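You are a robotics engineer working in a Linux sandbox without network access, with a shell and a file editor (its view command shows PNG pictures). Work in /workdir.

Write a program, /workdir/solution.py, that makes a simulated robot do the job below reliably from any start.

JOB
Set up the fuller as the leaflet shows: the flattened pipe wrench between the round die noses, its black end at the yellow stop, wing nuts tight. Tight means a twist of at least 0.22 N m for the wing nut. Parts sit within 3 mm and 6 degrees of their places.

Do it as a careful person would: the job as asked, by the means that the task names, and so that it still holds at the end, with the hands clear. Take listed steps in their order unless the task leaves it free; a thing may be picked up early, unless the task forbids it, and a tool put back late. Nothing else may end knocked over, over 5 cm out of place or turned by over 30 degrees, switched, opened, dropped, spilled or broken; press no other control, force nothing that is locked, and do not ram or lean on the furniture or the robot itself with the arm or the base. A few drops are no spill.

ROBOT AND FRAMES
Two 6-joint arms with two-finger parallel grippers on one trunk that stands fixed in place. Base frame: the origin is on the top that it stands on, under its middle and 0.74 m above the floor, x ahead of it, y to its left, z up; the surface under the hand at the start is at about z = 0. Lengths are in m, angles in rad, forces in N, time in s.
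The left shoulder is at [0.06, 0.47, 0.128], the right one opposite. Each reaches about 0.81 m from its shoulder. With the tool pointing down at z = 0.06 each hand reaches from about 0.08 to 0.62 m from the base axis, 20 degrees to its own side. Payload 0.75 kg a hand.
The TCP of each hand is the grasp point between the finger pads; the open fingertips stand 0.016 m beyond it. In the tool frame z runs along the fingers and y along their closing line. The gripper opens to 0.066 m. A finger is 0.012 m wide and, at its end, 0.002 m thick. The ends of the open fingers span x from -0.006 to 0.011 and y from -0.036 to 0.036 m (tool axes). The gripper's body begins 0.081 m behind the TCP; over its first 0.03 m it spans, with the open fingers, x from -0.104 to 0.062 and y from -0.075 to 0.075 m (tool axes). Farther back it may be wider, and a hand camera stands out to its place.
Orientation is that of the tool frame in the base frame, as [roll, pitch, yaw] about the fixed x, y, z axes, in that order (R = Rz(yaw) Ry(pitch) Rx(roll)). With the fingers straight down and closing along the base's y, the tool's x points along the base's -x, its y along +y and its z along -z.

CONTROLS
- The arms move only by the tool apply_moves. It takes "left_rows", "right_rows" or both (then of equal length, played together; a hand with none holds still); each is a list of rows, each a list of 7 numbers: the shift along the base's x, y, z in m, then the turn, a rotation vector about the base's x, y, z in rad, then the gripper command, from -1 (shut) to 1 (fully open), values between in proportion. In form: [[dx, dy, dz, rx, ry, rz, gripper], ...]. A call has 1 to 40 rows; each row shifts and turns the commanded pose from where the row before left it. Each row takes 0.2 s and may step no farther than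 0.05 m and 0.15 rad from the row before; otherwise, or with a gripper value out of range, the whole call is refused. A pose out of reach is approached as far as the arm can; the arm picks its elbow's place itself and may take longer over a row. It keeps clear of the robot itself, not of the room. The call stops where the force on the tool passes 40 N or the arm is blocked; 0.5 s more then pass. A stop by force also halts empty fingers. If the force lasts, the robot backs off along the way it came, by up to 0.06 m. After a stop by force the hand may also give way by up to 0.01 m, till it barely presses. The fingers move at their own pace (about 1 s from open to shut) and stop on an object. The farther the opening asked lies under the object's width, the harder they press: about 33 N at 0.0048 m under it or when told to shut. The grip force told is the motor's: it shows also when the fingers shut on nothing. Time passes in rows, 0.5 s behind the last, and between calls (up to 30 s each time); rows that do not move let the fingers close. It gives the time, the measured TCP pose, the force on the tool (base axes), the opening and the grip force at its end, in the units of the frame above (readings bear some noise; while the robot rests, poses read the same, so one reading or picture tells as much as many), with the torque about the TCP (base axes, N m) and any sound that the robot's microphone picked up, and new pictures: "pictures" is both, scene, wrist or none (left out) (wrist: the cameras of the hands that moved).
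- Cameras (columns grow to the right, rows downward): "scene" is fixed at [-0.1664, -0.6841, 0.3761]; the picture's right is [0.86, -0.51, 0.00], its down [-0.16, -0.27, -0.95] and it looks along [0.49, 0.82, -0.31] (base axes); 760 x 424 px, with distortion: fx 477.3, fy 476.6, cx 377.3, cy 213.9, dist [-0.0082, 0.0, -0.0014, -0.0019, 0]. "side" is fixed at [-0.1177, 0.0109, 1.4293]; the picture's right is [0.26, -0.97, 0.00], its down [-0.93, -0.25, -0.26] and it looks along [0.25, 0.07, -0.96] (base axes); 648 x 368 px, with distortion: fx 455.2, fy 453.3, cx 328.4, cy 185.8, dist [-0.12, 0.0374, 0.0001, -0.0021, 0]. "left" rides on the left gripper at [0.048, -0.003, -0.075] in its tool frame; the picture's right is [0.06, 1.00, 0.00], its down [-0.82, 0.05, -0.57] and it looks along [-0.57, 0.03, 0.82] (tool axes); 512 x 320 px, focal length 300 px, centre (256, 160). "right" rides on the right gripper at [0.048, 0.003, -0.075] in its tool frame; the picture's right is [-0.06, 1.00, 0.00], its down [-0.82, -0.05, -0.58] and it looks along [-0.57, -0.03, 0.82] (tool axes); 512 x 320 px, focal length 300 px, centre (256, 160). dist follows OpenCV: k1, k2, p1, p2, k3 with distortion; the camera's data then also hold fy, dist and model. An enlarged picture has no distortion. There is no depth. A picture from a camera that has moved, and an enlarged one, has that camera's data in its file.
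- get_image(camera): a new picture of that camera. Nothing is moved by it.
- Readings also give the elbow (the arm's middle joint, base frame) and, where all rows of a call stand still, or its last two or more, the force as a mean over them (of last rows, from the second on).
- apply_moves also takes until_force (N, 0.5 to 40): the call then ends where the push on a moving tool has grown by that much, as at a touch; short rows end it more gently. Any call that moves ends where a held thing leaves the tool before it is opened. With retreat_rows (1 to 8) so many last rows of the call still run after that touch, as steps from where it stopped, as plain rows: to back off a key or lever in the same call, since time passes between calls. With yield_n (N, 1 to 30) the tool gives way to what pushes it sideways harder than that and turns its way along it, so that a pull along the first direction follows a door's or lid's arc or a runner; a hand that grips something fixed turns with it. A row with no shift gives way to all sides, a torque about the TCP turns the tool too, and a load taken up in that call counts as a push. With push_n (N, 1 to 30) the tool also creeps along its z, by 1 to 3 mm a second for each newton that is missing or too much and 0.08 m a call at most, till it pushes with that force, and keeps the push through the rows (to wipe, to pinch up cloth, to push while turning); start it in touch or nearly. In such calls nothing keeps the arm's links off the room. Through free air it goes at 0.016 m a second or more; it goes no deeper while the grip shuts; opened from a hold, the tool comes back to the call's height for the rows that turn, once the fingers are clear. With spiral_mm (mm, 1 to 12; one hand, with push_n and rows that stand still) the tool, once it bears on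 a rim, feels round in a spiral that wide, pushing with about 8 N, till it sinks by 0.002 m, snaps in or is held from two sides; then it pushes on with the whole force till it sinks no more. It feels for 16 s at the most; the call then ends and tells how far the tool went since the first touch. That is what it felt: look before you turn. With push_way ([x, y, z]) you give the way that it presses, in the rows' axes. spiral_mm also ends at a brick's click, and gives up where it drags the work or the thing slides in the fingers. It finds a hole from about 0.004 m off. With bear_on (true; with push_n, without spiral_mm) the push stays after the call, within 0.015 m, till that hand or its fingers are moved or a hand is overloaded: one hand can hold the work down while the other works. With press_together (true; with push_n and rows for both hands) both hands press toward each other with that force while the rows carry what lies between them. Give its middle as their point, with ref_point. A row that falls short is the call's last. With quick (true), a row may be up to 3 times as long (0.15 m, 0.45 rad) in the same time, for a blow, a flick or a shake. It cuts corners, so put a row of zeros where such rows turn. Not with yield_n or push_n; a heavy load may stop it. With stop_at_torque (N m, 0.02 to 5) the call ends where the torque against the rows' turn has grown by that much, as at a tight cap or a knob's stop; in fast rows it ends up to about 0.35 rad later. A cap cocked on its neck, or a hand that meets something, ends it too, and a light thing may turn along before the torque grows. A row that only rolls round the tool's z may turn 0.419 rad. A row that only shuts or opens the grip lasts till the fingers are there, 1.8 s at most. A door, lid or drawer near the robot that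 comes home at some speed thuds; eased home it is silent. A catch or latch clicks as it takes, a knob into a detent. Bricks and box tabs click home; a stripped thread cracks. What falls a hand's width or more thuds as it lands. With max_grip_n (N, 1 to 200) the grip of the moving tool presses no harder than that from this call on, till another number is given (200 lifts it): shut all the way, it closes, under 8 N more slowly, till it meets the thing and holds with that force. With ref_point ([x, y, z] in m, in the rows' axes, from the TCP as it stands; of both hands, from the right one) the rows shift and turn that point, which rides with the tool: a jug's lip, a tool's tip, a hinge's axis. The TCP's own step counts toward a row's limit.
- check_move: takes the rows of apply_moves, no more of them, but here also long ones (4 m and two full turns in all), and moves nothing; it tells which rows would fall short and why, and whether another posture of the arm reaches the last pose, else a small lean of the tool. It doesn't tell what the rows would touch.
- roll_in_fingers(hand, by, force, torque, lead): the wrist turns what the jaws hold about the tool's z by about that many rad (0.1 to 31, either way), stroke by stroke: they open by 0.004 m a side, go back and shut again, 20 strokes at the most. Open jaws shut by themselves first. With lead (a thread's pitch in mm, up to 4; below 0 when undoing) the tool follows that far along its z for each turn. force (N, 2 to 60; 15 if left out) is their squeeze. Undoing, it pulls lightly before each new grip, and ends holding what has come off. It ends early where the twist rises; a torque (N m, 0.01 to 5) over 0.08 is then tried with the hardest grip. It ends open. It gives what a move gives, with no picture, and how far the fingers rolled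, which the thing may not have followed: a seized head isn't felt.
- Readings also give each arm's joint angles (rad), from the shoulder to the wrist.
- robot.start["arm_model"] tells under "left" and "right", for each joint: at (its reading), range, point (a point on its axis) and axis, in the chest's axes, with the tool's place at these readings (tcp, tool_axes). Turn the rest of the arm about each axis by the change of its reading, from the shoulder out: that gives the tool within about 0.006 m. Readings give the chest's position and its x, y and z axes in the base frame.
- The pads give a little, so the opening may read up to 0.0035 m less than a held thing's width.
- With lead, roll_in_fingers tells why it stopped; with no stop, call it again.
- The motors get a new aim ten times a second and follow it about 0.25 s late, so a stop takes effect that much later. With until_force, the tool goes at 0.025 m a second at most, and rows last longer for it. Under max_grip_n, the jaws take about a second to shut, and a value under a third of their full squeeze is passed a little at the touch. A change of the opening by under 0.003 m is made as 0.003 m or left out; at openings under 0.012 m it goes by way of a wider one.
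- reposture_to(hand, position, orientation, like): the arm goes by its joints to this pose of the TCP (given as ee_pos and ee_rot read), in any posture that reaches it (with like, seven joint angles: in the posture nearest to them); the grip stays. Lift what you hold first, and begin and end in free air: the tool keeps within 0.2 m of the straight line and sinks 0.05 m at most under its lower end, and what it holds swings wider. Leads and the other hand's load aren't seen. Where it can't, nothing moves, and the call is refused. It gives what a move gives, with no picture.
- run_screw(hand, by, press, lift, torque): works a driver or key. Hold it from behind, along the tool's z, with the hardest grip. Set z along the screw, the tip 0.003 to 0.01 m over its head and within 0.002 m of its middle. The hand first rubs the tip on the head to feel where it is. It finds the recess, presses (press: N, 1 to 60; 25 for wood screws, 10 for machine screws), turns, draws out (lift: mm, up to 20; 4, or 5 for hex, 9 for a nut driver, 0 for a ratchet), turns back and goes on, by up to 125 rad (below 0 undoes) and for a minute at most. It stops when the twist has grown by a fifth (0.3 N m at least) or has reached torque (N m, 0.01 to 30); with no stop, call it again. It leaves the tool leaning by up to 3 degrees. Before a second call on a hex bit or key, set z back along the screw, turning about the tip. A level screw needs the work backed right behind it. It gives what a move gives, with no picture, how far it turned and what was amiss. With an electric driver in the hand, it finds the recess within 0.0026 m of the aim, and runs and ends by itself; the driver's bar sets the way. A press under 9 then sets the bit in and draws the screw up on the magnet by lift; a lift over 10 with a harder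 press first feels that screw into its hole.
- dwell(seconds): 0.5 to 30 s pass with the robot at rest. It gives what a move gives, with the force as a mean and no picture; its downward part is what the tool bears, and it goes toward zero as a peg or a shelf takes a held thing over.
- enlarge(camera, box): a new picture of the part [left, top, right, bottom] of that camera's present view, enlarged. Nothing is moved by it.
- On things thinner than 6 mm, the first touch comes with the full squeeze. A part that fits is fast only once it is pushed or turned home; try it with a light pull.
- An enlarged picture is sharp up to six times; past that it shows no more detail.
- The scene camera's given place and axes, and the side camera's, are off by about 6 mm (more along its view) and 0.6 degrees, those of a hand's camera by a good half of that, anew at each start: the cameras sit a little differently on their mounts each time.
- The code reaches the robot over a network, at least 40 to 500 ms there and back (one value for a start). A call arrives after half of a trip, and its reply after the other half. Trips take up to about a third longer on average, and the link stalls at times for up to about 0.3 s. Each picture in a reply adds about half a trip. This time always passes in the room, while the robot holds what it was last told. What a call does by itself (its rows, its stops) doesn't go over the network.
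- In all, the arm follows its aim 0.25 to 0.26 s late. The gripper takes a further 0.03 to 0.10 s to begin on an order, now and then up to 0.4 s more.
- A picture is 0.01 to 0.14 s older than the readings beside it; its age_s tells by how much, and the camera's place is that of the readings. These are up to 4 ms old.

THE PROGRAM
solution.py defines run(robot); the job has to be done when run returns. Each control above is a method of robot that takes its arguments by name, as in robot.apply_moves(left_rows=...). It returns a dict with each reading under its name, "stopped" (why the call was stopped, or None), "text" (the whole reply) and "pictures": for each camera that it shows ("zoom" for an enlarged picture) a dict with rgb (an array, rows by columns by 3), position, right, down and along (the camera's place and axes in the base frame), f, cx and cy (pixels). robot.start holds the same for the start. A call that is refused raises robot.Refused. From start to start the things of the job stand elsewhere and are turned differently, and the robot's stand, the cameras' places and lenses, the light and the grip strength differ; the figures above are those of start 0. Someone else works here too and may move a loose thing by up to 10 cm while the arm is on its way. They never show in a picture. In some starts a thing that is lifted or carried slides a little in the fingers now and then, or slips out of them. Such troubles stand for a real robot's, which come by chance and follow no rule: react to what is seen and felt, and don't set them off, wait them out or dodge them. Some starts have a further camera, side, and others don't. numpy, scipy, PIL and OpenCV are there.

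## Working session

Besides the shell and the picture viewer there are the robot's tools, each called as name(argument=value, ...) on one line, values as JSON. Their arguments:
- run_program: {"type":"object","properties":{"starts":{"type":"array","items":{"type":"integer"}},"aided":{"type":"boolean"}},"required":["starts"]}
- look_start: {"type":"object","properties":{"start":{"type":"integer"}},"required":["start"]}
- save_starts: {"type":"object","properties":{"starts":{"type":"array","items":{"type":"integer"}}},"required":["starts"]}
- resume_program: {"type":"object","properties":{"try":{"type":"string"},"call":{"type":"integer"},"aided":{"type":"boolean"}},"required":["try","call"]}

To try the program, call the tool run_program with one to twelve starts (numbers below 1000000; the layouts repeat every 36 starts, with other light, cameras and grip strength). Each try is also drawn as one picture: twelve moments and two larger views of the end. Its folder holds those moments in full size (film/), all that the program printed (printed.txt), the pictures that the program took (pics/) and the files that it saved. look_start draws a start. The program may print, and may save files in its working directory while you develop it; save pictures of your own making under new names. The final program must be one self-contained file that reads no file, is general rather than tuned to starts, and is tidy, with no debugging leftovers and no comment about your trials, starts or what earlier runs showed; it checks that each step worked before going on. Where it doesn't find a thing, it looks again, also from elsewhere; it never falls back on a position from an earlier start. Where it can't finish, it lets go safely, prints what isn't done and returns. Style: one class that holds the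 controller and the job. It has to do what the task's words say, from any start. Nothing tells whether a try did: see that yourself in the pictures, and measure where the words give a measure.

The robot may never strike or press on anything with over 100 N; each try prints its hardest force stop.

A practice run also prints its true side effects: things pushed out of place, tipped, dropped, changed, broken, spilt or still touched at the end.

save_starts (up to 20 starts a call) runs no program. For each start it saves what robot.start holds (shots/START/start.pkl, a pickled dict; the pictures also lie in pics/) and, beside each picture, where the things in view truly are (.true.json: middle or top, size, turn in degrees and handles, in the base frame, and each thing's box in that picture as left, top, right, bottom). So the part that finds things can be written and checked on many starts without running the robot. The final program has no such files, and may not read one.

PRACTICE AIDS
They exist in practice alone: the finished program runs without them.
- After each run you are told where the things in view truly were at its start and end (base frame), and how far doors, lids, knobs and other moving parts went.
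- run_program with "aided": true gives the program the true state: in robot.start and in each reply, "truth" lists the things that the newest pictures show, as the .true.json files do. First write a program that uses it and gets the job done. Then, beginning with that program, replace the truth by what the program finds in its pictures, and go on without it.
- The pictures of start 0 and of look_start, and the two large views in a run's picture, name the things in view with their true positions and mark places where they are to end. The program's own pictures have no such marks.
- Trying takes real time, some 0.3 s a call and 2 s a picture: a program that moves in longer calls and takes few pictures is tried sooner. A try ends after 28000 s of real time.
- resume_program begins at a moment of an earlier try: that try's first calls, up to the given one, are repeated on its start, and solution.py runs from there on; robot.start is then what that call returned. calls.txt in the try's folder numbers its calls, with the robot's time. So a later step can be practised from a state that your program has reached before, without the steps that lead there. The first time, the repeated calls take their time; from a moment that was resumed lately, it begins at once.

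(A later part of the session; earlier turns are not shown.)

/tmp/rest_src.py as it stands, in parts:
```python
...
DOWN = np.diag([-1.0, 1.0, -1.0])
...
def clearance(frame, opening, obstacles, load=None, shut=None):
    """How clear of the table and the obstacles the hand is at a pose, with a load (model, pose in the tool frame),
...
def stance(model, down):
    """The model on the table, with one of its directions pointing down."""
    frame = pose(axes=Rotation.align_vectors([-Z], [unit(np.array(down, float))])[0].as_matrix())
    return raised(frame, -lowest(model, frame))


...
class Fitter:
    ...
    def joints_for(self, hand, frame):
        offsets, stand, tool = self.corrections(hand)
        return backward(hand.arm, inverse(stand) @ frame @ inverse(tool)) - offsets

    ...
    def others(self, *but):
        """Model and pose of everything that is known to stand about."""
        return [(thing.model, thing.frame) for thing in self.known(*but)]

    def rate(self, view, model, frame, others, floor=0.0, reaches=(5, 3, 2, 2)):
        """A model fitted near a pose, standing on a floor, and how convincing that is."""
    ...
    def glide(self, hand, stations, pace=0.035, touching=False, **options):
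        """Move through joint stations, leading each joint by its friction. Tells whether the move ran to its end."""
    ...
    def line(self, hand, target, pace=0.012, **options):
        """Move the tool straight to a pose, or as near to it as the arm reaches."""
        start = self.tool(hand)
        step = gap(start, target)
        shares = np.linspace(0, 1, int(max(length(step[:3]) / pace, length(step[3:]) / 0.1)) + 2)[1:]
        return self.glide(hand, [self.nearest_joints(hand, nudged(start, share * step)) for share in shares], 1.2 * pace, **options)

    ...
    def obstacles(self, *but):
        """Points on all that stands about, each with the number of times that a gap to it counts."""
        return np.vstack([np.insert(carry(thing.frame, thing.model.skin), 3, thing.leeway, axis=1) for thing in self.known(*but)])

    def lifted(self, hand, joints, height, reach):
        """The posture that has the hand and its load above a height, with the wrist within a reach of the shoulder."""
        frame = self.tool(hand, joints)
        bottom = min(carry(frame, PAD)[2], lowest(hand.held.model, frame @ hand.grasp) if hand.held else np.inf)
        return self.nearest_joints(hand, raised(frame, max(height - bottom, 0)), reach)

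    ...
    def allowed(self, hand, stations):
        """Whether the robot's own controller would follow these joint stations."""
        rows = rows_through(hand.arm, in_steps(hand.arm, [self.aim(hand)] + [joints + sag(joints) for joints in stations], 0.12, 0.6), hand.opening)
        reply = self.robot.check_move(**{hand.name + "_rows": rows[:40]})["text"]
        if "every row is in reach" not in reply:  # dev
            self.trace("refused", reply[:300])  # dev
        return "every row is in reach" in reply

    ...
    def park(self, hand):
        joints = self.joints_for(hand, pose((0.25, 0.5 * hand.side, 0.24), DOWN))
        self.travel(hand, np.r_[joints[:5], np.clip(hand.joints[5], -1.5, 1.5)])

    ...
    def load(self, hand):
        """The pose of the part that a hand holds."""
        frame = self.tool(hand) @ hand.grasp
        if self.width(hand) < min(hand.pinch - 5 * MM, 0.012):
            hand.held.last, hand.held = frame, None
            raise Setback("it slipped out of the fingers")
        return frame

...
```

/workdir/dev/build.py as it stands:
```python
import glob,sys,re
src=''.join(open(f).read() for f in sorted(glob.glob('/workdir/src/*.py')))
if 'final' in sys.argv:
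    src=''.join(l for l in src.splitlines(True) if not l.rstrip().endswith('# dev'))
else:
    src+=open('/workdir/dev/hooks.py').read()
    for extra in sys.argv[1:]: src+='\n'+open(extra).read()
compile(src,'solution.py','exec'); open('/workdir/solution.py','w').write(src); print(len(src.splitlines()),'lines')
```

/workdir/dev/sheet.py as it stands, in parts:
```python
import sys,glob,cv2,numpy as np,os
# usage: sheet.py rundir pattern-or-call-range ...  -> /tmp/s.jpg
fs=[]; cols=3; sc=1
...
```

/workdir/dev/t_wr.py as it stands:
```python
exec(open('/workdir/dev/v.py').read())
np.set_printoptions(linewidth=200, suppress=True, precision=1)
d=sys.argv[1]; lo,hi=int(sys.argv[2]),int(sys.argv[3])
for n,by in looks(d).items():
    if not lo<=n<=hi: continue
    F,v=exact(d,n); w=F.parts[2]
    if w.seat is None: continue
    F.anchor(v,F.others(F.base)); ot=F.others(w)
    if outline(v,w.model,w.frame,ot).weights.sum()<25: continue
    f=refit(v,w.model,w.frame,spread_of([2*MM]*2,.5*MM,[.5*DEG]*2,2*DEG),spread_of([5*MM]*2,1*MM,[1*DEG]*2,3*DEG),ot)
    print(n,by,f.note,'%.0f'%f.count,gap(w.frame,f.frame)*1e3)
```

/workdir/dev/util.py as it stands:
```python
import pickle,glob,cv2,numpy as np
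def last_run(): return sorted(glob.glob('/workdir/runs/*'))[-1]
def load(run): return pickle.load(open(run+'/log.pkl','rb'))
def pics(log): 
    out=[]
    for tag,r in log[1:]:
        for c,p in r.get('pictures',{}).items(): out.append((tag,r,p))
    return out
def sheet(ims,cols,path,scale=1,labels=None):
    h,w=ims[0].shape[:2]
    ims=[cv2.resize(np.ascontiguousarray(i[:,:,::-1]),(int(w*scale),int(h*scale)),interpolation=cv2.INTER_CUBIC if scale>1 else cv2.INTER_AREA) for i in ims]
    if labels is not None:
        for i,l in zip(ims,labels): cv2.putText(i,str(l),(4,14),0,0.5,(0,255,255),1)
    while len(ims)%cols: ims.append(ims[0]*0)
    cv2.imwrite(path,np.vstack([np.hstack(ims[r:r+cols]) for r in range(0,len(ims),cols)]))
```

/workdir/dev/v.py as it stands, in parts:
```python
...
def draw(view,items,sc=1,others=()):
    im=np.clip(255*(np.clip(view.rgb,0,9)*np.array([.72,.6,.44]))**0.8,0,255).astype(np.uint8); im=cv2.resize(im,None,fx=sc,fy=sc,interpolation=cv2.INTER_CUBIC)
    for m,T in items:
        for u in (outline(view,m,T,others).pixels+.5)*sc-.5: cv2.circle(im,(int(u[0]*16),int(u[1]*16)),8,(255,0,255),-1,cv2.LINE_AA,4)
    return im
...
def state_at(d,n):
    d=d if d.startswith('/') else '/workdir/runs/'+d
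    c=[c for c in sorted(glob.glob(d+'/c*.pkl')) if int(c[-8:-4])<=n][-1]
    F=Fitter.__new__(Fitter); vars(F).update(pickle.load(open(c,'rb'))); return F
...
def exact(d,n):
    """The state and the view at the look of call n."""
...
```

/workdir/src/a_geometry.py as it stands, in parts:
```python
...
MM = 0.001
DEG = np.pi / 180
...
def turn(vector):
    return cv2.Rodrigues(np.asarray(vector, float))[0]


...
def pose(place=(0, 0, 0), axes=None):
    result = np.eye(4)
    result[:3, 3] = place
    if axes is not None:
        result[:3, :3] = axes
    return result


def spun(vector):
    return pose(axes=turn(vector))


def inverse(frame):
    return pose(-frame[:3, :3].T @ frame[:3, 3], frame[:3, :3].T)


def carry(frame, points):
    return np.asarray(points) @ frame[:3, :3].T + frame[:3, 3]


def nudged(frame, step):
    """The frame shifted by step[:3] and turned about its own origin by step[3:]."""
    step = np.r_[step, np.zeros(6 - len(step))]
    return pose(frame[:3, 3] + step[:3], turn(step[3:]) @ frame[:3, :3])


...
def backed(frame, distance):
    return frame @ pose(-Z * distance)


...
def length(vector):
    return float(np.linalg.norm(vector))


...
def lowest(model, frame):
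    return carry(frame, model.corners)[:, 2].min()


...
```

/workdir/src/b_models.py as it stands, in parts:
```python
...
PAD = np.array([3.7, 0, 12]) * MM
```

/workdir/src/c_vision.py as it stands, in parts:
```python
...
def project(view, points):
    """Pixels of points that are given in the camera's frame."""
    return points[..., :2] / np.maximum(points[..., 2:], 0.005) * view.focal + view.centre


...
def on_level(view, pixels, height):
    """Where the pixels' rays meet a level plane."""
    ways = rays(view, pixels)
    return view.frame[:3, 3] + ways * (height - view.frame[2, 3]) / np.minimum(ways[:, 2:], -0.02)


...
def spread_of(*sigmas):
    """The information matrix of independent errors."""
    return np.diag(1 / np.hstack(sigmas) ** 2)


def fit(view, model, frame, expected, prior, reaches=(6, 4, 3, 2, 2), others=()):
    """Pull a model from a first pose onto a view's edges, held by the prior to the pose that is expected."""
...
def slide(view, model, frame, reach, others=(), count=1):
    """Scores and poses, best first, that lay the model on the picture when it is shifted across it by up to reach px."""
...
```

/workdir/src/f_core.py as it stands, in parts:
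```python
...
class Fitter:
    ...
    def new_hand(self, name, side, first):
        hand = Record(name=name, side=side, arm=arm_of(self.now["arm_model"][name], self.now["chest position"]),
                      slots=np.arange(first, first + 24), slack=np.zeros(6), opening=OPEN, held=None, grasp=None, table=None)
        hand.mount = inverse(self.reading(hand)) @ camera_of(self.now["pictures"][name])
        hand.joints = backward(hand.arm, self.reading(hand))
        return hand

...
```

View /workdir/runs/025_start90/pics/000_side.png

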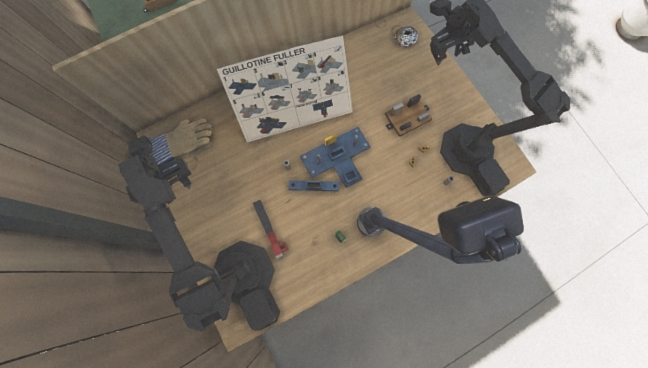

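View /workdir/runs/025_start90/film.png

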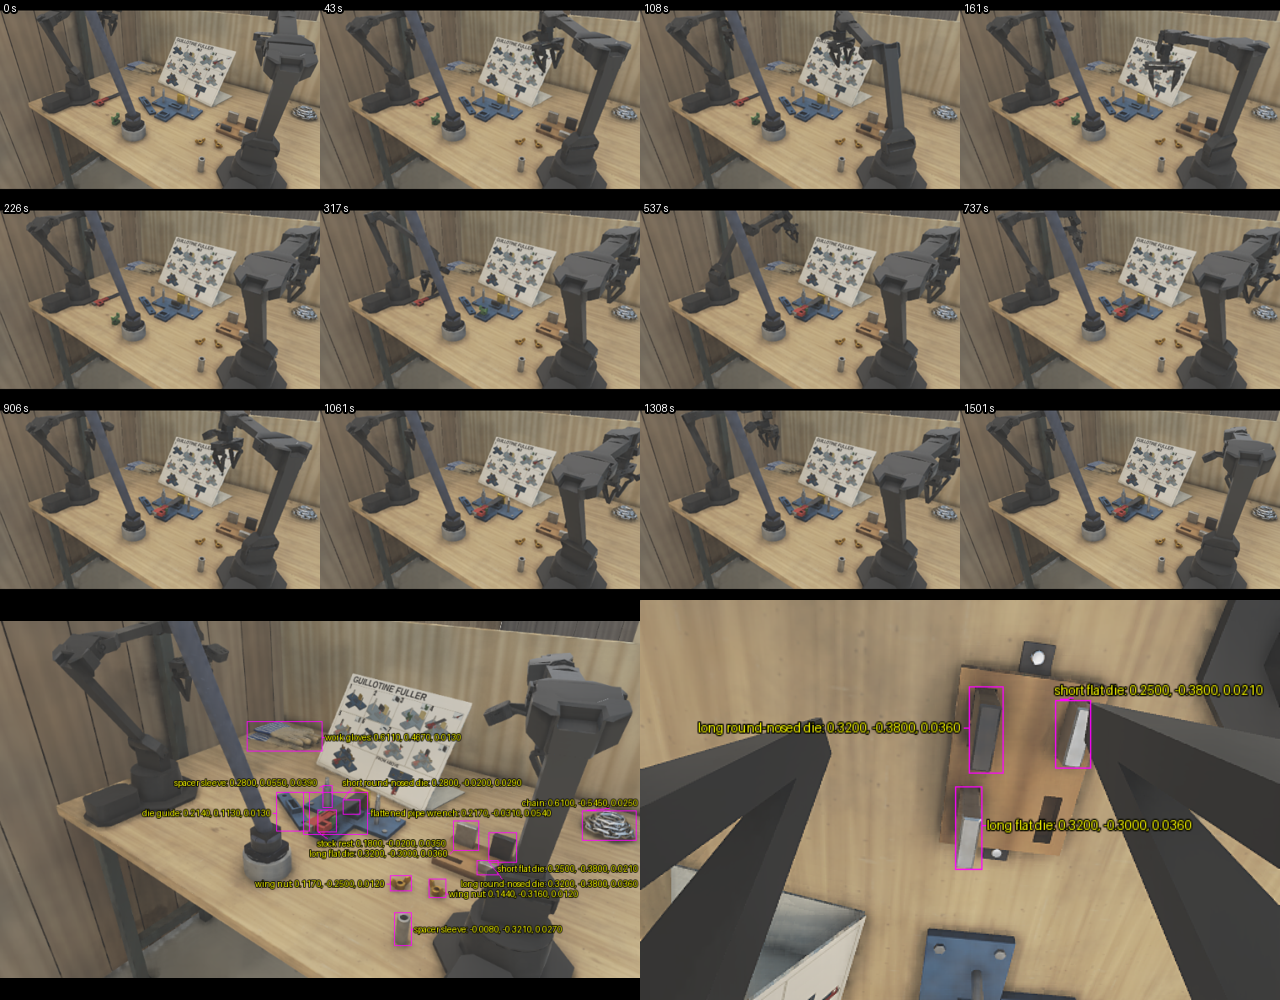

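```bash
cd /workdir && python3 - <<'E'
import json,numpy as np,cv2,glob,pickle
c=json.load(open('runs/025_start90/pics/000_side.json')); print({k:c[k] for k in c if k!='model'})
def un(c,px,z=0):
    K=np.array([[c['f'],0,c['cx']],[0,c.get('fy',c['f']),c['cy']],[0,0,1]]); u=cv2.undistortPoints(np.array([[px]],float),K,np.array(c['dist']))[0,0]
    d=np.array(c['right'])*u[0]+np.array(c['down'])*u[1]+np.array(c['along']); p=np.array(c['position']); return (p+d*(z-p[2])/d[2]).round(3)
for px in [(228,350),(535,172),(137,128),(412,3),(300,52)]: print(px,un(c,px))
im=cv2.imread('runs/025_start90/pics/000_side.png'); 
out=[]
for s in (2,8,12,30):
    f=f'shots/{s}/pics/000_side.png'; f=glob.glob(f'shots/{s}/pics/*_side.png')
    if not f: continue
    c=json.load(open(f[0][:-4]+'.json')); im=cv2.imread(f[0])
    xs,ys=np.meshgrid(np.arange(0.9,-0.35,-0.0025),np.arange(0.85,-0.85,-0.0025),indexing='ij')
    P=np.dstack([xs,ys,0*xs]).reshape(-1,3)-c['position']; Q=P@np.c_[c['right'],c['down'],c['along']]
    K=np.array([[c['f'],0,c['cx']],[0,c.get('fy',c['f']),c['cy']],[0,0,1]]); u=cv2.projectPoints(Q,np.zeros(3),np.zeros(3),K,np.array(c['dist']))[0].reshape(*xs.shape,2).astype(np.float32)
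    o=cv2.remap(im,u,None,cv2.INTER_LINEAR)
    for y in (0.6,0.7,-0.6,-0.7): cv2.line(o,(int((.85-y)/.0025),0),(int((.85-y)/.0025),499),(0,0,255),1)
    for x in (0.7,0.8,-0.2): cv2.line(o,(0,int((.9-x)/.0025)),(679,int((.9-x)/.0025)),(0,0,255),1)
    cv2.putText(o,str(s),(5,20),0,.7,(0,255,255),2); out.append(o)
while len(out)<4: out.append(0*out[0])
cv2.imwrite('/tmp/s.jpg',np.vstack([np.hstack(out[:2]),np.hstack(out[2:])]))
E
```

```text
{'position': [-0.075, 0.2094, 1.116], 'right': [-0.4791, -0.8778, 0.0], 'down': [-0.8457, 0.4616, -0.2679], 'along': [0.2352, -0.1284, -0.9634], 'f': 318.9, 'cx': 328.4, 'cy': 185.8, 'fy': 317.6, 'dist': [-0.12, 0.0374, 0.0001, -0.0021, 0], 'age_s': 0.053}
(228, 350) [-0.139  0.62   0.   ]
(535, 172) [-0.138 -0.67   0.   ]
(137, 128) [0.776 0.617 0.   ]
(412, 3) [ 0.779 -0.695  0.   ]
(300, 52) [ 0.771 -0.116  0.   ]
```

View /tmp/s.jpg

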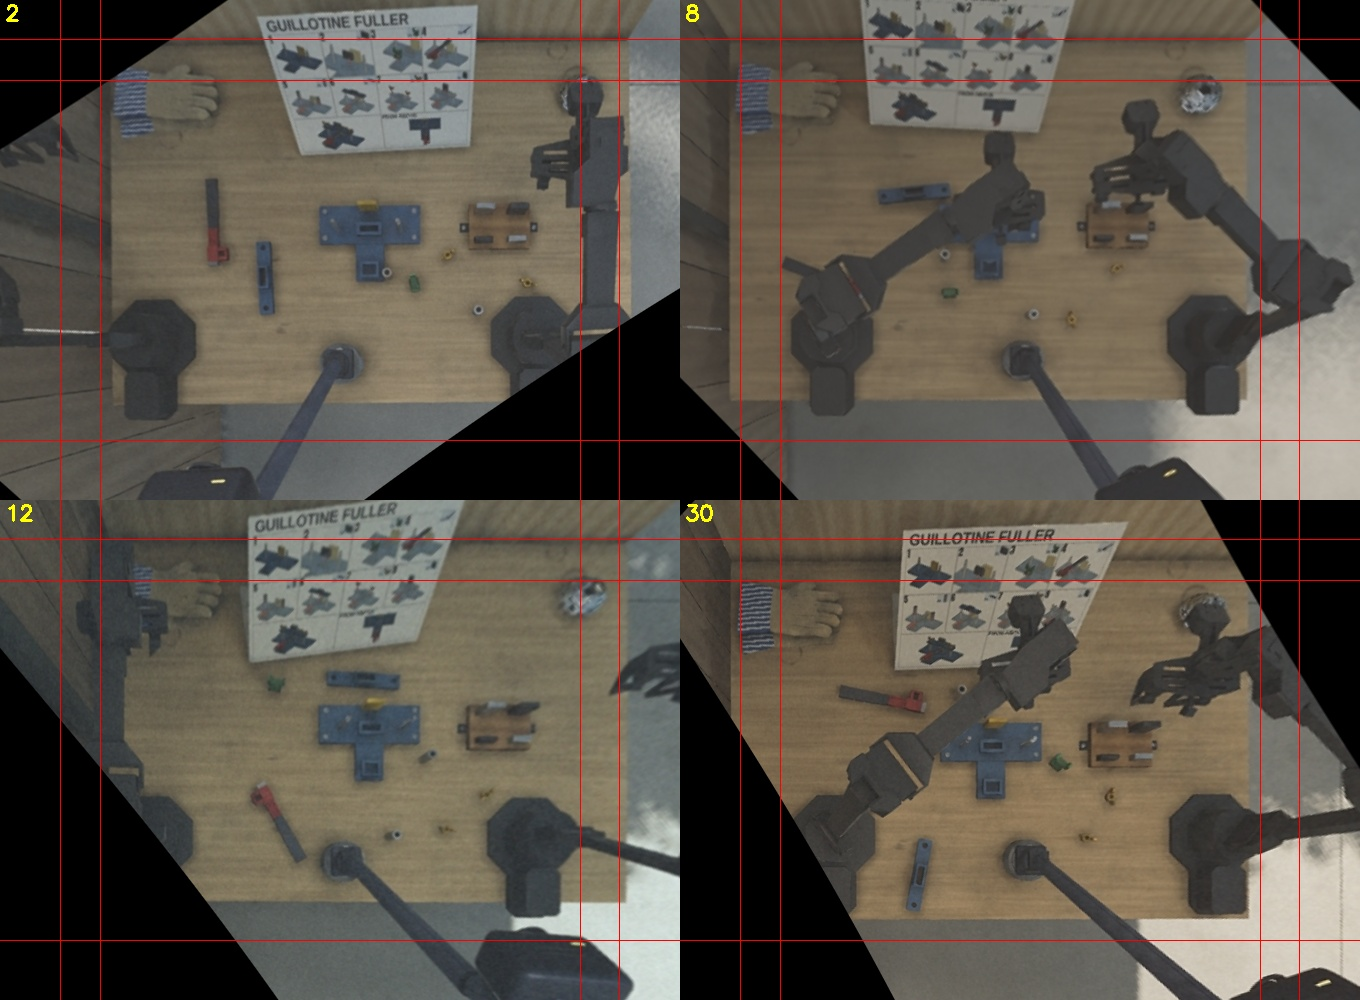

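```bash
cd /workdir && python3 - <<'E'
import json,numpy as np,cv2,glob,pickle
def un(c,px,z=0):
    K=np.array([[c['f'],0,c['cx']],[0,c.get('fy',c['f']),c['cy']],[0,0,1]]); u=cv2.undistortPoints(np.array([[px]],float),K,np.array(c['dist']))[0,0]
    d=np.array(c['right'])*u[0]+np.array(c['down'])*u[1]+np.array(c['along']); p=np.array(c['position']); return (p+d*(z-p[2])/d[2]).round(3)
c=json.load(open('runs/025_start90/pics/000_side.json')); print(un(c,(266,338),-.74),un(c,(280,364),-.74),'B_y -0.02')
for s,y,B in ((2,0.85-222*.0025,-.07),(8,0.85-(793-680)*.0025,.08)):
    c=json.load(open(glob.glob(f'shots/{s}/pics/*_side.json')[0])); p=np.array(c['position']); print(s,p[1]+(y-p[1])*(p[2]+.74)/p[2]-B)
E
cat > /tmp/n102.py <<'E'
exec(open('/workdir/dev/v.py').read())
np.set_printoptions(linewidth=200, suppress=True, precision=2)
d='025_start102'; V=[exact(d,n)[1] for n in (503,506,515,518,460)]; F,_=exact(d,506); nut=[p for p in F.parts if p.name=='wing nut' and p.goal is None][0]; kind=nut.kind; ot=F.others(nut)
def settle(model, frame, views, others):
    prior = spread_of([8*MM]*2, 5*MM, [15*DEG]*3); sup=[]
    for view in views * 2:
        found = fit(view, model, frame, frame, prior, (6,4,3,2), others); frame = found.frame; sup.append(found.support)
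        prior = np.linalg.inv(np.linalg.inv(prior + found.seen) + np.diag(np.r_[[1.5*MM]*3, [1.5*DEG]*3]**2))
    return frame,np.array(sup[len(views):])
k=np.arange(60); zz=1-2*(k+.5)/60; downs=np.c_[np.sqrt(1-zz**2)*np.cos(k*2.39996),np.sqrt(1-zz**2)*np.sin(k*2.39996),zz]; downs=downs[downs[:,1]>=0]
t=time.time(); view=V[1]; key=np.array([.3,.237,.01]); middle=project(view,carry(inverse(view.frame),key)); G=[]
for dn in downs:
    ly=stance(kind.model,dn)
    for yaw in np.arange(0,360,20)*DEG:
        fr=spun(Z*yaw)@ly; kk=carry(fr,kind.key); fr=nudged(fr,on_level(view,middle[None],kk[2])[0]-kk); G+=slide(view,kind.model,fr,12,ot)
G.sort(key=lambda g:-g[0]); print(len(G),time.time()-t)
R=[]
for sc,fr in G[:14]:
    f,s=settle(kind.model,fr,V[1::-1],ot); R.append((s.mean(),sc,f)); print('%.2f'%sc,s,f[:3,3]*1e3,f[2,:3],'%.1f'%(lowest(kind.model,f)*1e3))
print(time.time()-t)
f=max(R,key=lambda r:r[0])[2]; ims=[]
for v in V[:4]:
    g=F.rate(v,kind.model,f,ot,lowest(kind.model,f)); print(g.score); c=project(v,carry(inverse(v.frame),f[:3,3])).astype(int)*5; im=draw(v,[(kind.model,g.frame)],5,ot); ims.append(im[max(c[1]-170,0):max(c[1]-170,0)+340,c[0]-170:c[0]+170])
cv2.imwrite('/tmp/s.jpg',np.hstack(ims)[:,:,::-1])
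E
python3 /tmp/n102.py
```

```text
[-0.221  0.677 -0.74 ] [-0.378  0.671 -0.74 ] B_y -0.02
2 0.7124916387959865
8 0.6994795129840954
558 2.740647315979004
0.48 [0.68 0.51] [297.73 235.27   9.1 ] [-0.01 -1.    0.05] -1.1
0.48 [0.66 0.67] [297.68 235.2    9.61] [ 0.28 -0.96  0.02] -0.5
0.47 [0.68 0.62] [297.49 235.43   7.94] [ 0.21 -0.97  0.15] -2.1
0.42 [0.65 0.66] [298.07 234.86   9.79] [ 0.28 -0.96  0.03] -0.4
0.41 [0.55 0.53] [297.32 235.34  12.28] [ 0.15 -0.97 -0.17] 0.2
0.41 [0.54 0.35] [297.4  236.09  11.53] [-0.23 -0.9   0.38] 2.1
0.40 [0.53 0.56] [299.89 234.97   5.84] [ 0.34 -0.86  0.38] -3.6
0.40 [0.58 0.55] [298.78 233.67  11.03] [ 0.09 -0.99 -0.04] 0.4
0.40 [0.57 0.36] [296.85 234.41  17.18] [-0.24 -0.97  0.02] 7.0
0.39 [0.5  0.31] [298.66 232.56  20.26] [-0.27 -0.96 -0.07] 9.3
0.39 [0.41 0.29] [301.98 236.39  20.69] [-0.11 -0.76 -0.64] 1.6
0.39 [0.59 0.47] [299.66 233.44   9.52] [ 0.01 -1.    0.02] -0.7
0.39 [0.45 0.3 ] [298.92 236.19   5.37] [-0.13 -0.8   0.59] -2.8
0.38 [0.42 0.37] [299.89 238.34  22.88] [ 0.1  -0.76 -0.65] 3.8
3.8456010818481445
0.640287544530215
0.6468008238724388
0.6185715111039071
0.6337454325136426
```

View /tmp/s.jpg

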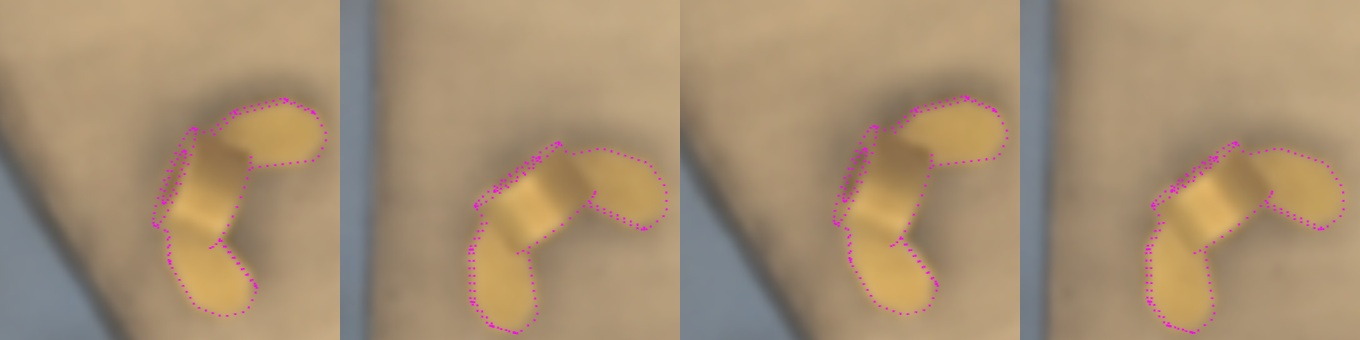

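```bash
cd /workdir && cat > dev/x_sl.py <<'E'
def EXPERIMENT(F):
    h=F.hands[1]; F.trace=lambda *a:None
    F.travel=lambda hand,end: F.glide(hand,[end])
    F.park(F.hands[0]); F.glide(h,[F.joints_for(h,pose((0.15,-0.25,0.2),DOWN))])
    ob=F.obstacles(); out=[]; rng=np.random.default_rng(1); n=0
    for place in ((-0.06,-0.34),(-0.008,-0.321)):
        k=0
        for it in range(200000):
            yaw,tilt,roll,z=rng.uniform(0,360),rng.uniform(30,85),rng.choice([0,180])+rng.uniform(-35,35),rng.uniform(.036,.05)
            axes=turn(Z*yaw*DEG)@DOWN@turn(Y*tilt*DEG)@turn(Z*roll*DEG); T=pose(np.r_[place,z]-axes@PAD,axes); q=F.joints_for(h,T)
            if abs(q[0])>1.45 or (q[1:]<h.arm.limits[1:,0]).any() or (q[1:]>h.arm.limits[1:,1]+[0,.2,0,0,0]).any(): continue
            room=clearance(T,0.04,ob)
            if room<0: continue
            ok=F.allowed(h,[F.lifted(h,q,0.2,0.55),q]); out.append((place,yaw,tilt,roll,z,q,room,ok,F.robot.log[-1][2]['text'][:200],T)); k+=1
            if k>=(350 if place[0]<-.05 else 150): break
    pickle.dump(out,open('keep.pkl','wb'))
E
python3 dev/build.py dev/x_sl.py; python3 - <<'E'
exec(open('/workdir/dev/v.py').read())
F=state_at('025_start75',200); print(F.hands[1].arm.wrist)
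E
```

```text
1703 lines
[-8.06835065e-05 -2.50604062e-05 -1.99721440e-01]
```

run_program(starts=[75])

```text
start 75: the program ran to its end; ended at 51 s after 502 calls; force stops 0; side effects: none; picture: runs/026_start75/film.png
truly, at the start (base frame, m): short round-nosed die middle [0.25, -0.3, 0.021], turned -90.0 degrees; stock rest middle [0.163, 0.035, 0.023], turned -9.0 degrees; flattened pipe wrench middle [0.081, 0.245, 0.008], turned 21.0 degrees; die guide middle [0.269, 0.189, 0.013], turned -23.0 degrees; long round-nosed die middle [0.32, -0.38, 0.036], turned -90.0 degrees; spacer sleeve middle [-0.06, -0.34, 0.027], turned -139.0 degrees; spacer sleeve middle [0.186, -0.08, 0.027], turned 62.0 degrees; wing nut middle [0.098, -0.276, 0.012], turned -54.0 degrees; wing nut middle [0.193, -0.265, 0.012], turned -95.0 degrees; long flat die middle [0.32, -0.3, 0.036], turned -90.0 degrees; short flat die middle [0.25, -0.38, 0.021], turned -90.0 degrees; work gloves middle [0.611, 0.467, 0.013], turned -90.0 degrees; chain middle [0.61, -0.545, 0.025], turned -90.0 degrees; leaflet middle [0.492, -0.07, 0.133], turned -90.0 degrees
truly, at the end (base frame, m): short round-nosed die middle [0.25, -0.3, 0.021], turned -90.0 degrees; stock rest middle [0.163, 0.035, 0.023], turned -9.0 degrees; flattened pipe wrench middle [0.081, 0.245, 0.008], turned 21.0 degrees; die guide middle [0.269, 0.189, 0.013], turned -23.0 degrees; long round-nosed die middle [0.32, -0.38, 0.036], turned -90.0 degrees; spacer sleeve middle [-0.06, -0.34, 0.027], turned -139.0 degrees; spacer sleeve middle [0.186, -0.08, 0.027], turned 62.0 degrees; wing nut middle [0.098, -0.276, 0.012], turned -54.0 degrees; wing nut middle [0.193, -0.265,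 0.012], turned -95.0 degrees; long flat die middle [0.32, -0.3, 0.036], turned -90.0 degrees; short flat die middle [0.25, -0.38, 0.021], turned -90.0 degrees; leaflet middle [0.492, -0.07, 0.133], turned -90.0 degrees; work gloves middle [0.611, 0.467, 0.013], turned -90.0 degrees
```

```bash
cd /workdir && cat > /tmp/k.py <<'E'
exec(open('/workdir/dev/v.py').read())
np.set_printoptions(linewidth=200, suppress=True, precision=0)
K=pickle.load(open('runs/026_start75/keep.pkl','rb')); F=state_at('025_start75',200); h=F.hands[1]
for pl in (-.06,-.008):
    A=[k for k in K if k[0][0]==pl]; ok=[k for k in A if k[7]]; print(pl,len(A),len(ok))
    def row(k): return 'yaw %3.0f tilt %2.0f roll %4.0f z %2.0f room %2.0f inward %3.0f'%(k[1],k[2],k[3],k[4]*1e3,k[6]*1e3,1e3*length(backed(k[9],.05)[:3,3]-h.arm.points[1]*(1,1,.27))),np.degrees(k[5])
    if pl<-.05:
        for k in sorted(ok,key=lambda k:k[5][0])[:40]: print(*row(k))
        print('refused with waist<76.7')
        for k in [k for k in A if not k[7] and k[5][0]<1.338][:25]: print(*row(k),k[8][40:130])
    print('max waist ok',max(np.degrees(k[5][0]) for k in ok) if ok else None, 'ok share within waist', np.mean([k[7] for k in A if k[5][0]<1.338]))
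E
python3 /tmp/k.py
```

```text
-0.06 350 1
yaw  13 tilt 59 roll  214 z 50 room  3 inward 168 [  73.   -3.  156.   50.   74. -122.]
refused with waist<76.7
yaw  17 tilt 57 roll  183 z 49 room  3 inward 170 [  75.   -3.  154.   48.   74. -152.] 8: the arm would meet the robot's body; short by 0.029 m and 0.017 rad; no clear posture r
yaw  28 tilt 69 roll  186 z 46 room  4 inward 176 [  77.   13.  147.   45.   83. -159.] 9: the arm would meet the robot's body; short by 0.019 m and 0.0 rad; no clear posture rea
yaw  22 tilt 64 roll  210 z 49 room  3 inward 174 [  75.    6.  150.   47.   79. -131.] 8: the arm would meet the robot's body; short by 0.01 m and 0.0 rad; no clear posture reac
yaw   8 tilt 49 roll  -34 z 45 room  2 inward 164 [ 76. -12. 159.  49.  66.  -0.] 4: the arm would meet the robot's body; short by 0.035 m and 0.017 rad; no clear posture r
yaw  20 tilt 75 roll  189 z 49 room  2 inward 168 [  71.   16.  150.   49.   84. -160.] 9: the arm would meet the robot's body; short by 0.041 m and 0.017 rad; no clear posture r
yaw   6 tilt 50 roll  -23 z 42 room  1 inward 160 [ 74. -11. 160.  51.  66.   8.] 5: the arm would meet the robot's body; short by 0.045 m and 0.017 rad; no clear posture r
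yaw  20 tilt 72 roll  192 z 48 room  1 inward 169 [  72.   13.  150.   48.   82. -155.] 8: the arm would meet the robot's body; short by 0.036 m and 0.017 rad; no clear posture r
yaw   6 tilt 49 roll  197 z 49 room  2 inward 166 [  76.  -15.  160.   50.   68. -127.] ow 7: the arm would meet the robot's body; short by 0.017 m and 0.0 rad; no clear posture 
yaw  29 tilt 71 roll  187 z 41 room  4 inward 175 [  76.   17.  146.   45.   83. -160.] 9: the arm would meet the robot's body; short by 0.022 m and 0.017 rad; no clear posture r
yaw  19 tilt 61 roll  171 z 44 room  3 inward 168 [  74.    3.  153.   48.   76. -169.] 9: the arm would meet the robot's body; short by 0.034 m and 0.017 rad; no clear posture r
yaw  24 tilt 73 roll  189 z 47 room  2 inward 172 [  73.   15.  148.   47.   84. -159.] 9: the arm would meet the robot's body; short by 0.037 m and 0.017 rad; no clear posture r
yaw  28 tilt 69 roll  177 z 44 room  4 inward 174 [  76.   14.  147.   45.   83. -169.] 9: the arm would meet the robot's body; short by 0.023 m and 0.017 rad; no clear posture r
yaw   3 tilt 49 roll  209 z 40 room  1 inward 162 [  76.  -15.  161.   52.   65. -115.] 7: the arm would meet the robot's body; short by 0.021 m and 0.017 rad; no clear posture r
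yaw  18 tilt 63 roll  213 z 45 room  0 inward 170 [  74.    5.  153.   49.   77. -129.] 8: the arm would meet the robot's body; short by 0.012 m and 0.0 rad; no clear posture rea
yaw  10 tilt 52 roll  168 z 41 room  1 inward 163 [  75.  -10.  159.   50.   68. -162.] 9: the arm would meet the robot's body; short by 0.043 m and 0.017 rad; no clear posture r
yaw  25 tilt 64 roll  145 z 49 room  5 inward 173 [ 76.   6. 150.  45.  80. 164.]  19: the arm would meet the robot's body; short by 0.007 m and 0.297 rad; no clear posture
yaw  14 tilt 64 roll  174 z 50 room  1 inward 164 [  70.    3.  155.   50.   77. -167.] 9: the arm would meet the robot's body; short by 0.043 m and 0.017 rad; no clear posture r
yaw  23 tilt 66 roll  177 z 44 room  3 inward 171 [  75.    9.  150.   47.   79. -167.] 9: the arm would meet the robot's body; short by 0.028 m and 0.017 rad; no clear posture r
yaw  11 tilt 52 roll  -28 z 47 room  3 inward 165 [ 75.  -8. 157.  49.  69.   2.] 5: the arm would meet the robot's body; short by 0.033 m and 0.017 rad; no clear posture r
yaw  23 tilt 63 roll  197 z 45 room  4 inward 173 [  76.    6.  150.   46.   78. -145.] 8: the arm would meet the robot's body; short by 0.025 m and 0.017 rad; no clear posture r
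yaw  15 tilt 54 roll  -11 z 46 room  3 inward 166 [ 75.  -4. 156.  48.  71.  14.] 5: the arm would meet the robot's body; short by 0.036 m and 0.017 rad; no clear posture r
yaw  16 tilt 63 roll  145 z 48 room  2 inward 164 [ 72.   3. 155.  49.  77. 164.]  17, 18 (row 15: the arm would meet the robot's body; short by 0.003 m and 0.122 rad; no c
yaw  13 tilt 52 roll  -22 z 47 room  4 inward 166 [ 75.  -7. 157.  48.  70.   7.] 5: the arm would meet the robot's body; short by 0.03 m and 0.017 rad; no clear posture re
yaw 353 tilt 48 roll  207 z 49 room  1 inward 159 [  74.  -25.  166.   54.   64. -109.] 7: the arm would meet the robot's body; short by 0.019 m and 0.017 rad; no clear posture r
yaw   3 tilt 48 roll  158 z 49 room  0 inward 162 [  76.  -19.  162.   51.   67. -162.] 9: the arm would meet the robot's body; short by 0.037 m and 0.017 rad; no clear posture r
max waist ok 72.57566940324661 ok share within waist 0.010309278350515464
-0.008 150 29
max waist ok 76.61854555390023 ok share within waist 0.2457627118644068
```

```bash
cd /workdir && (python3 dev/t_wr.py 025_start73 100 700 | awk '$(NF-7)>60 || $(NF-6)>60' | awk 'NR<14 || NR%8==0' > /tmp/a.txt &  python3 dev/t_wr.py 025_start99 100 700 | awk 'NR<10 || NR%8==0'; wait; echo; cat /tmp/a.txt); grep "stroke\|snug" runs/025_start104/trace.txt | tail -12 | cut -c1-110;  grep "stroke\|snug" runs/025_start104/trace.txt | head -18 | tail -7| cut -c1-110
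```

```text
176 insert 0.58 0.59 131 [ 0.1  0.1 -0.1 -0.1  0.4 -2.1]
181 pick 0.44 0.47 208 [  0.1  -0.   -0.2   0.6  -3.8 -14.9]
183 pick 0.39 0.42 188 [  0.2  -0.5  -0.3   0.9  -6.  -19.2]
188 pick 0.24 0.38 SLID 146 [  1.   -1.4  -0.8   0.7 -19.3 -18.9]
191 measure 0.50 0.56 66 [-0.2  1.1 -0.2  1.3 -2.  -0.4]
194 measure 0.36 0.38 159 [  0.5   0.3  -0.1   0.8  -0.9 -15.4]
197 measure 0.34 0.36 143 [  0.6   0.5  -0.    0.4  -1.4 -10.1]
209 insert 0.44 0.44 98 [ 0.7 -0.5 -0.  -0.2 -0.3 -8. ]
216 pick 0.50 0.51 51 [ 0.   1.8  0.2  0.8 -1.   7.8]
330 watch_nut 0.46 0.47 228 [ 0.9  0.4 -0.  -2.4 -0.2 -8.6]
376 watch_nut 0.45 0.46 176 [  0.9   0.1  -0.1  -2.8  -3.4 -14.5]
526 watch_nut 0.45 0.46 60 [-0.  -0.2 -0.   0.8  0.  -5.3]

142 insert 0.49 0.52 131 [ -0.3  -0.4  -0.1   0.2   0.1 -17.5]
147 look_from 0.43 0.44 307 [  0.3  -0.2  -0.2  -0.8  -2.7 -20. ]
152 look_from 0.44 0.46 284 [ -0.1  -0.3  -0.1  -0.4  -2.4 -29.6]
187 insert 0.50 0.49 128 [-0.1  1.3 -0.2  0.2  2.1 -0.9]
215 pick 0.57 0.57 91 [ 0.6  2.3  0.2  1.3 -2.   7.8]
217 pick 0.45 0.54 SLID 61 [-0.9  3.   0.4 10.5 -3.5 -0.9]
226 measure 0.36 0.36 179 [ 0.5 -0.2  0.  -0.2 -0.7 10.3]
228 measure 0.38 0.38 144 [ 0.7 -0.4 -0.  -1.  -1.7  3.2]
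239 insert 0.42 0.47 110 [ 0.7  0.6  0.   0.1 -0.8 17.3]
279 measure 0.52 0.52 236 [  0.4   0.7  -0.4  -0.1  -5.6 -19.2]
284 measure 0.52 0.52 237 [  0.6   0.9  -0.3  -0.2  -4.4 -20.2]
297 measure 0.53 0.53 229 [  0.7   0.8  -0.3  -0.1  -4.7 -19.8]
302 measure 0.51 0.51 235 [  0.6   0.9  -0.2  -0.3  -4.3 -20.4]
326 pick 0.61 0.60 25 [ 0.1  0.  -0.  -0.  -0.2 -2.2]
405 watch_nut 0.46 0.45 212 [  1.5  -0.1  -0.1  -1.4  -1.  -24.4]
455 watch_nut 0.46 0.46 156 [  1.1  -0.1  -0.2  -1.3  -3.7 -23.6]
618 measure 0.07 0.08 30 [ 0.  -0.2  0.   0.  -0.  -2.8]
442 886s stroke 5 3.12 True 0.06 20.00 [-5.2 -0.6 -1.5]
449 901s stroke 6 3.12 True 0.13 20.00 [-3.2 -0.5 -1.6]
455 914s stroke 7 3.11 True 0.11 20.00 [-5.1 -0.5 -0.8]
460 927s stroke 8 3.12 True 0.11 20.00 [-5.5 -0.6 -2.4]
467 941s stroke 9 3.12 True 0.08 20.00 [-4.4 -0.5 -1.1]
472 953s stroke 10 3.12 True 0.12 20.00 [-3.9 -0.7 -2.5]
478 967s stroke 11 3.12 True 0.11 20.00 [-5.6 -0.9 -1. ]
485 986s stroke 12 3.13 True 0.13 20.00 [-4.  -0.7 -0.7]
492 1002s snug -0.18 0.11 -0.36
493 1004s snug 0.55 0.11 -0.37
494 1005s snug 0.81 0.11 -0.40
495 1006s stroke 13 1.36 False -0.38 19.80 [-1.8 -2.4  0. ]
346 685s stroke 12 3.13 True 0.12 20.00 [ 4.3  1.3 -0.7]
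352 701s snug -0.03 0.13 -1.39
353 702s snug 0.65 0.13 -1.38
354 704s stroke 13 1.14 False -0.19 19.00 [ 4.5 -2.2  0.8]
420 827s stroke 1 3.12 True 0.11 20.00 [-4.5 -0.4 -1.2]
425 843s stroke 2 3.13 True 0.11 20.00 [-5.5 -0.1 -3.3]
432 862s stroke 3 3.12 True 0.13 20.00 [-3.8 -0.1 -0.9]
```

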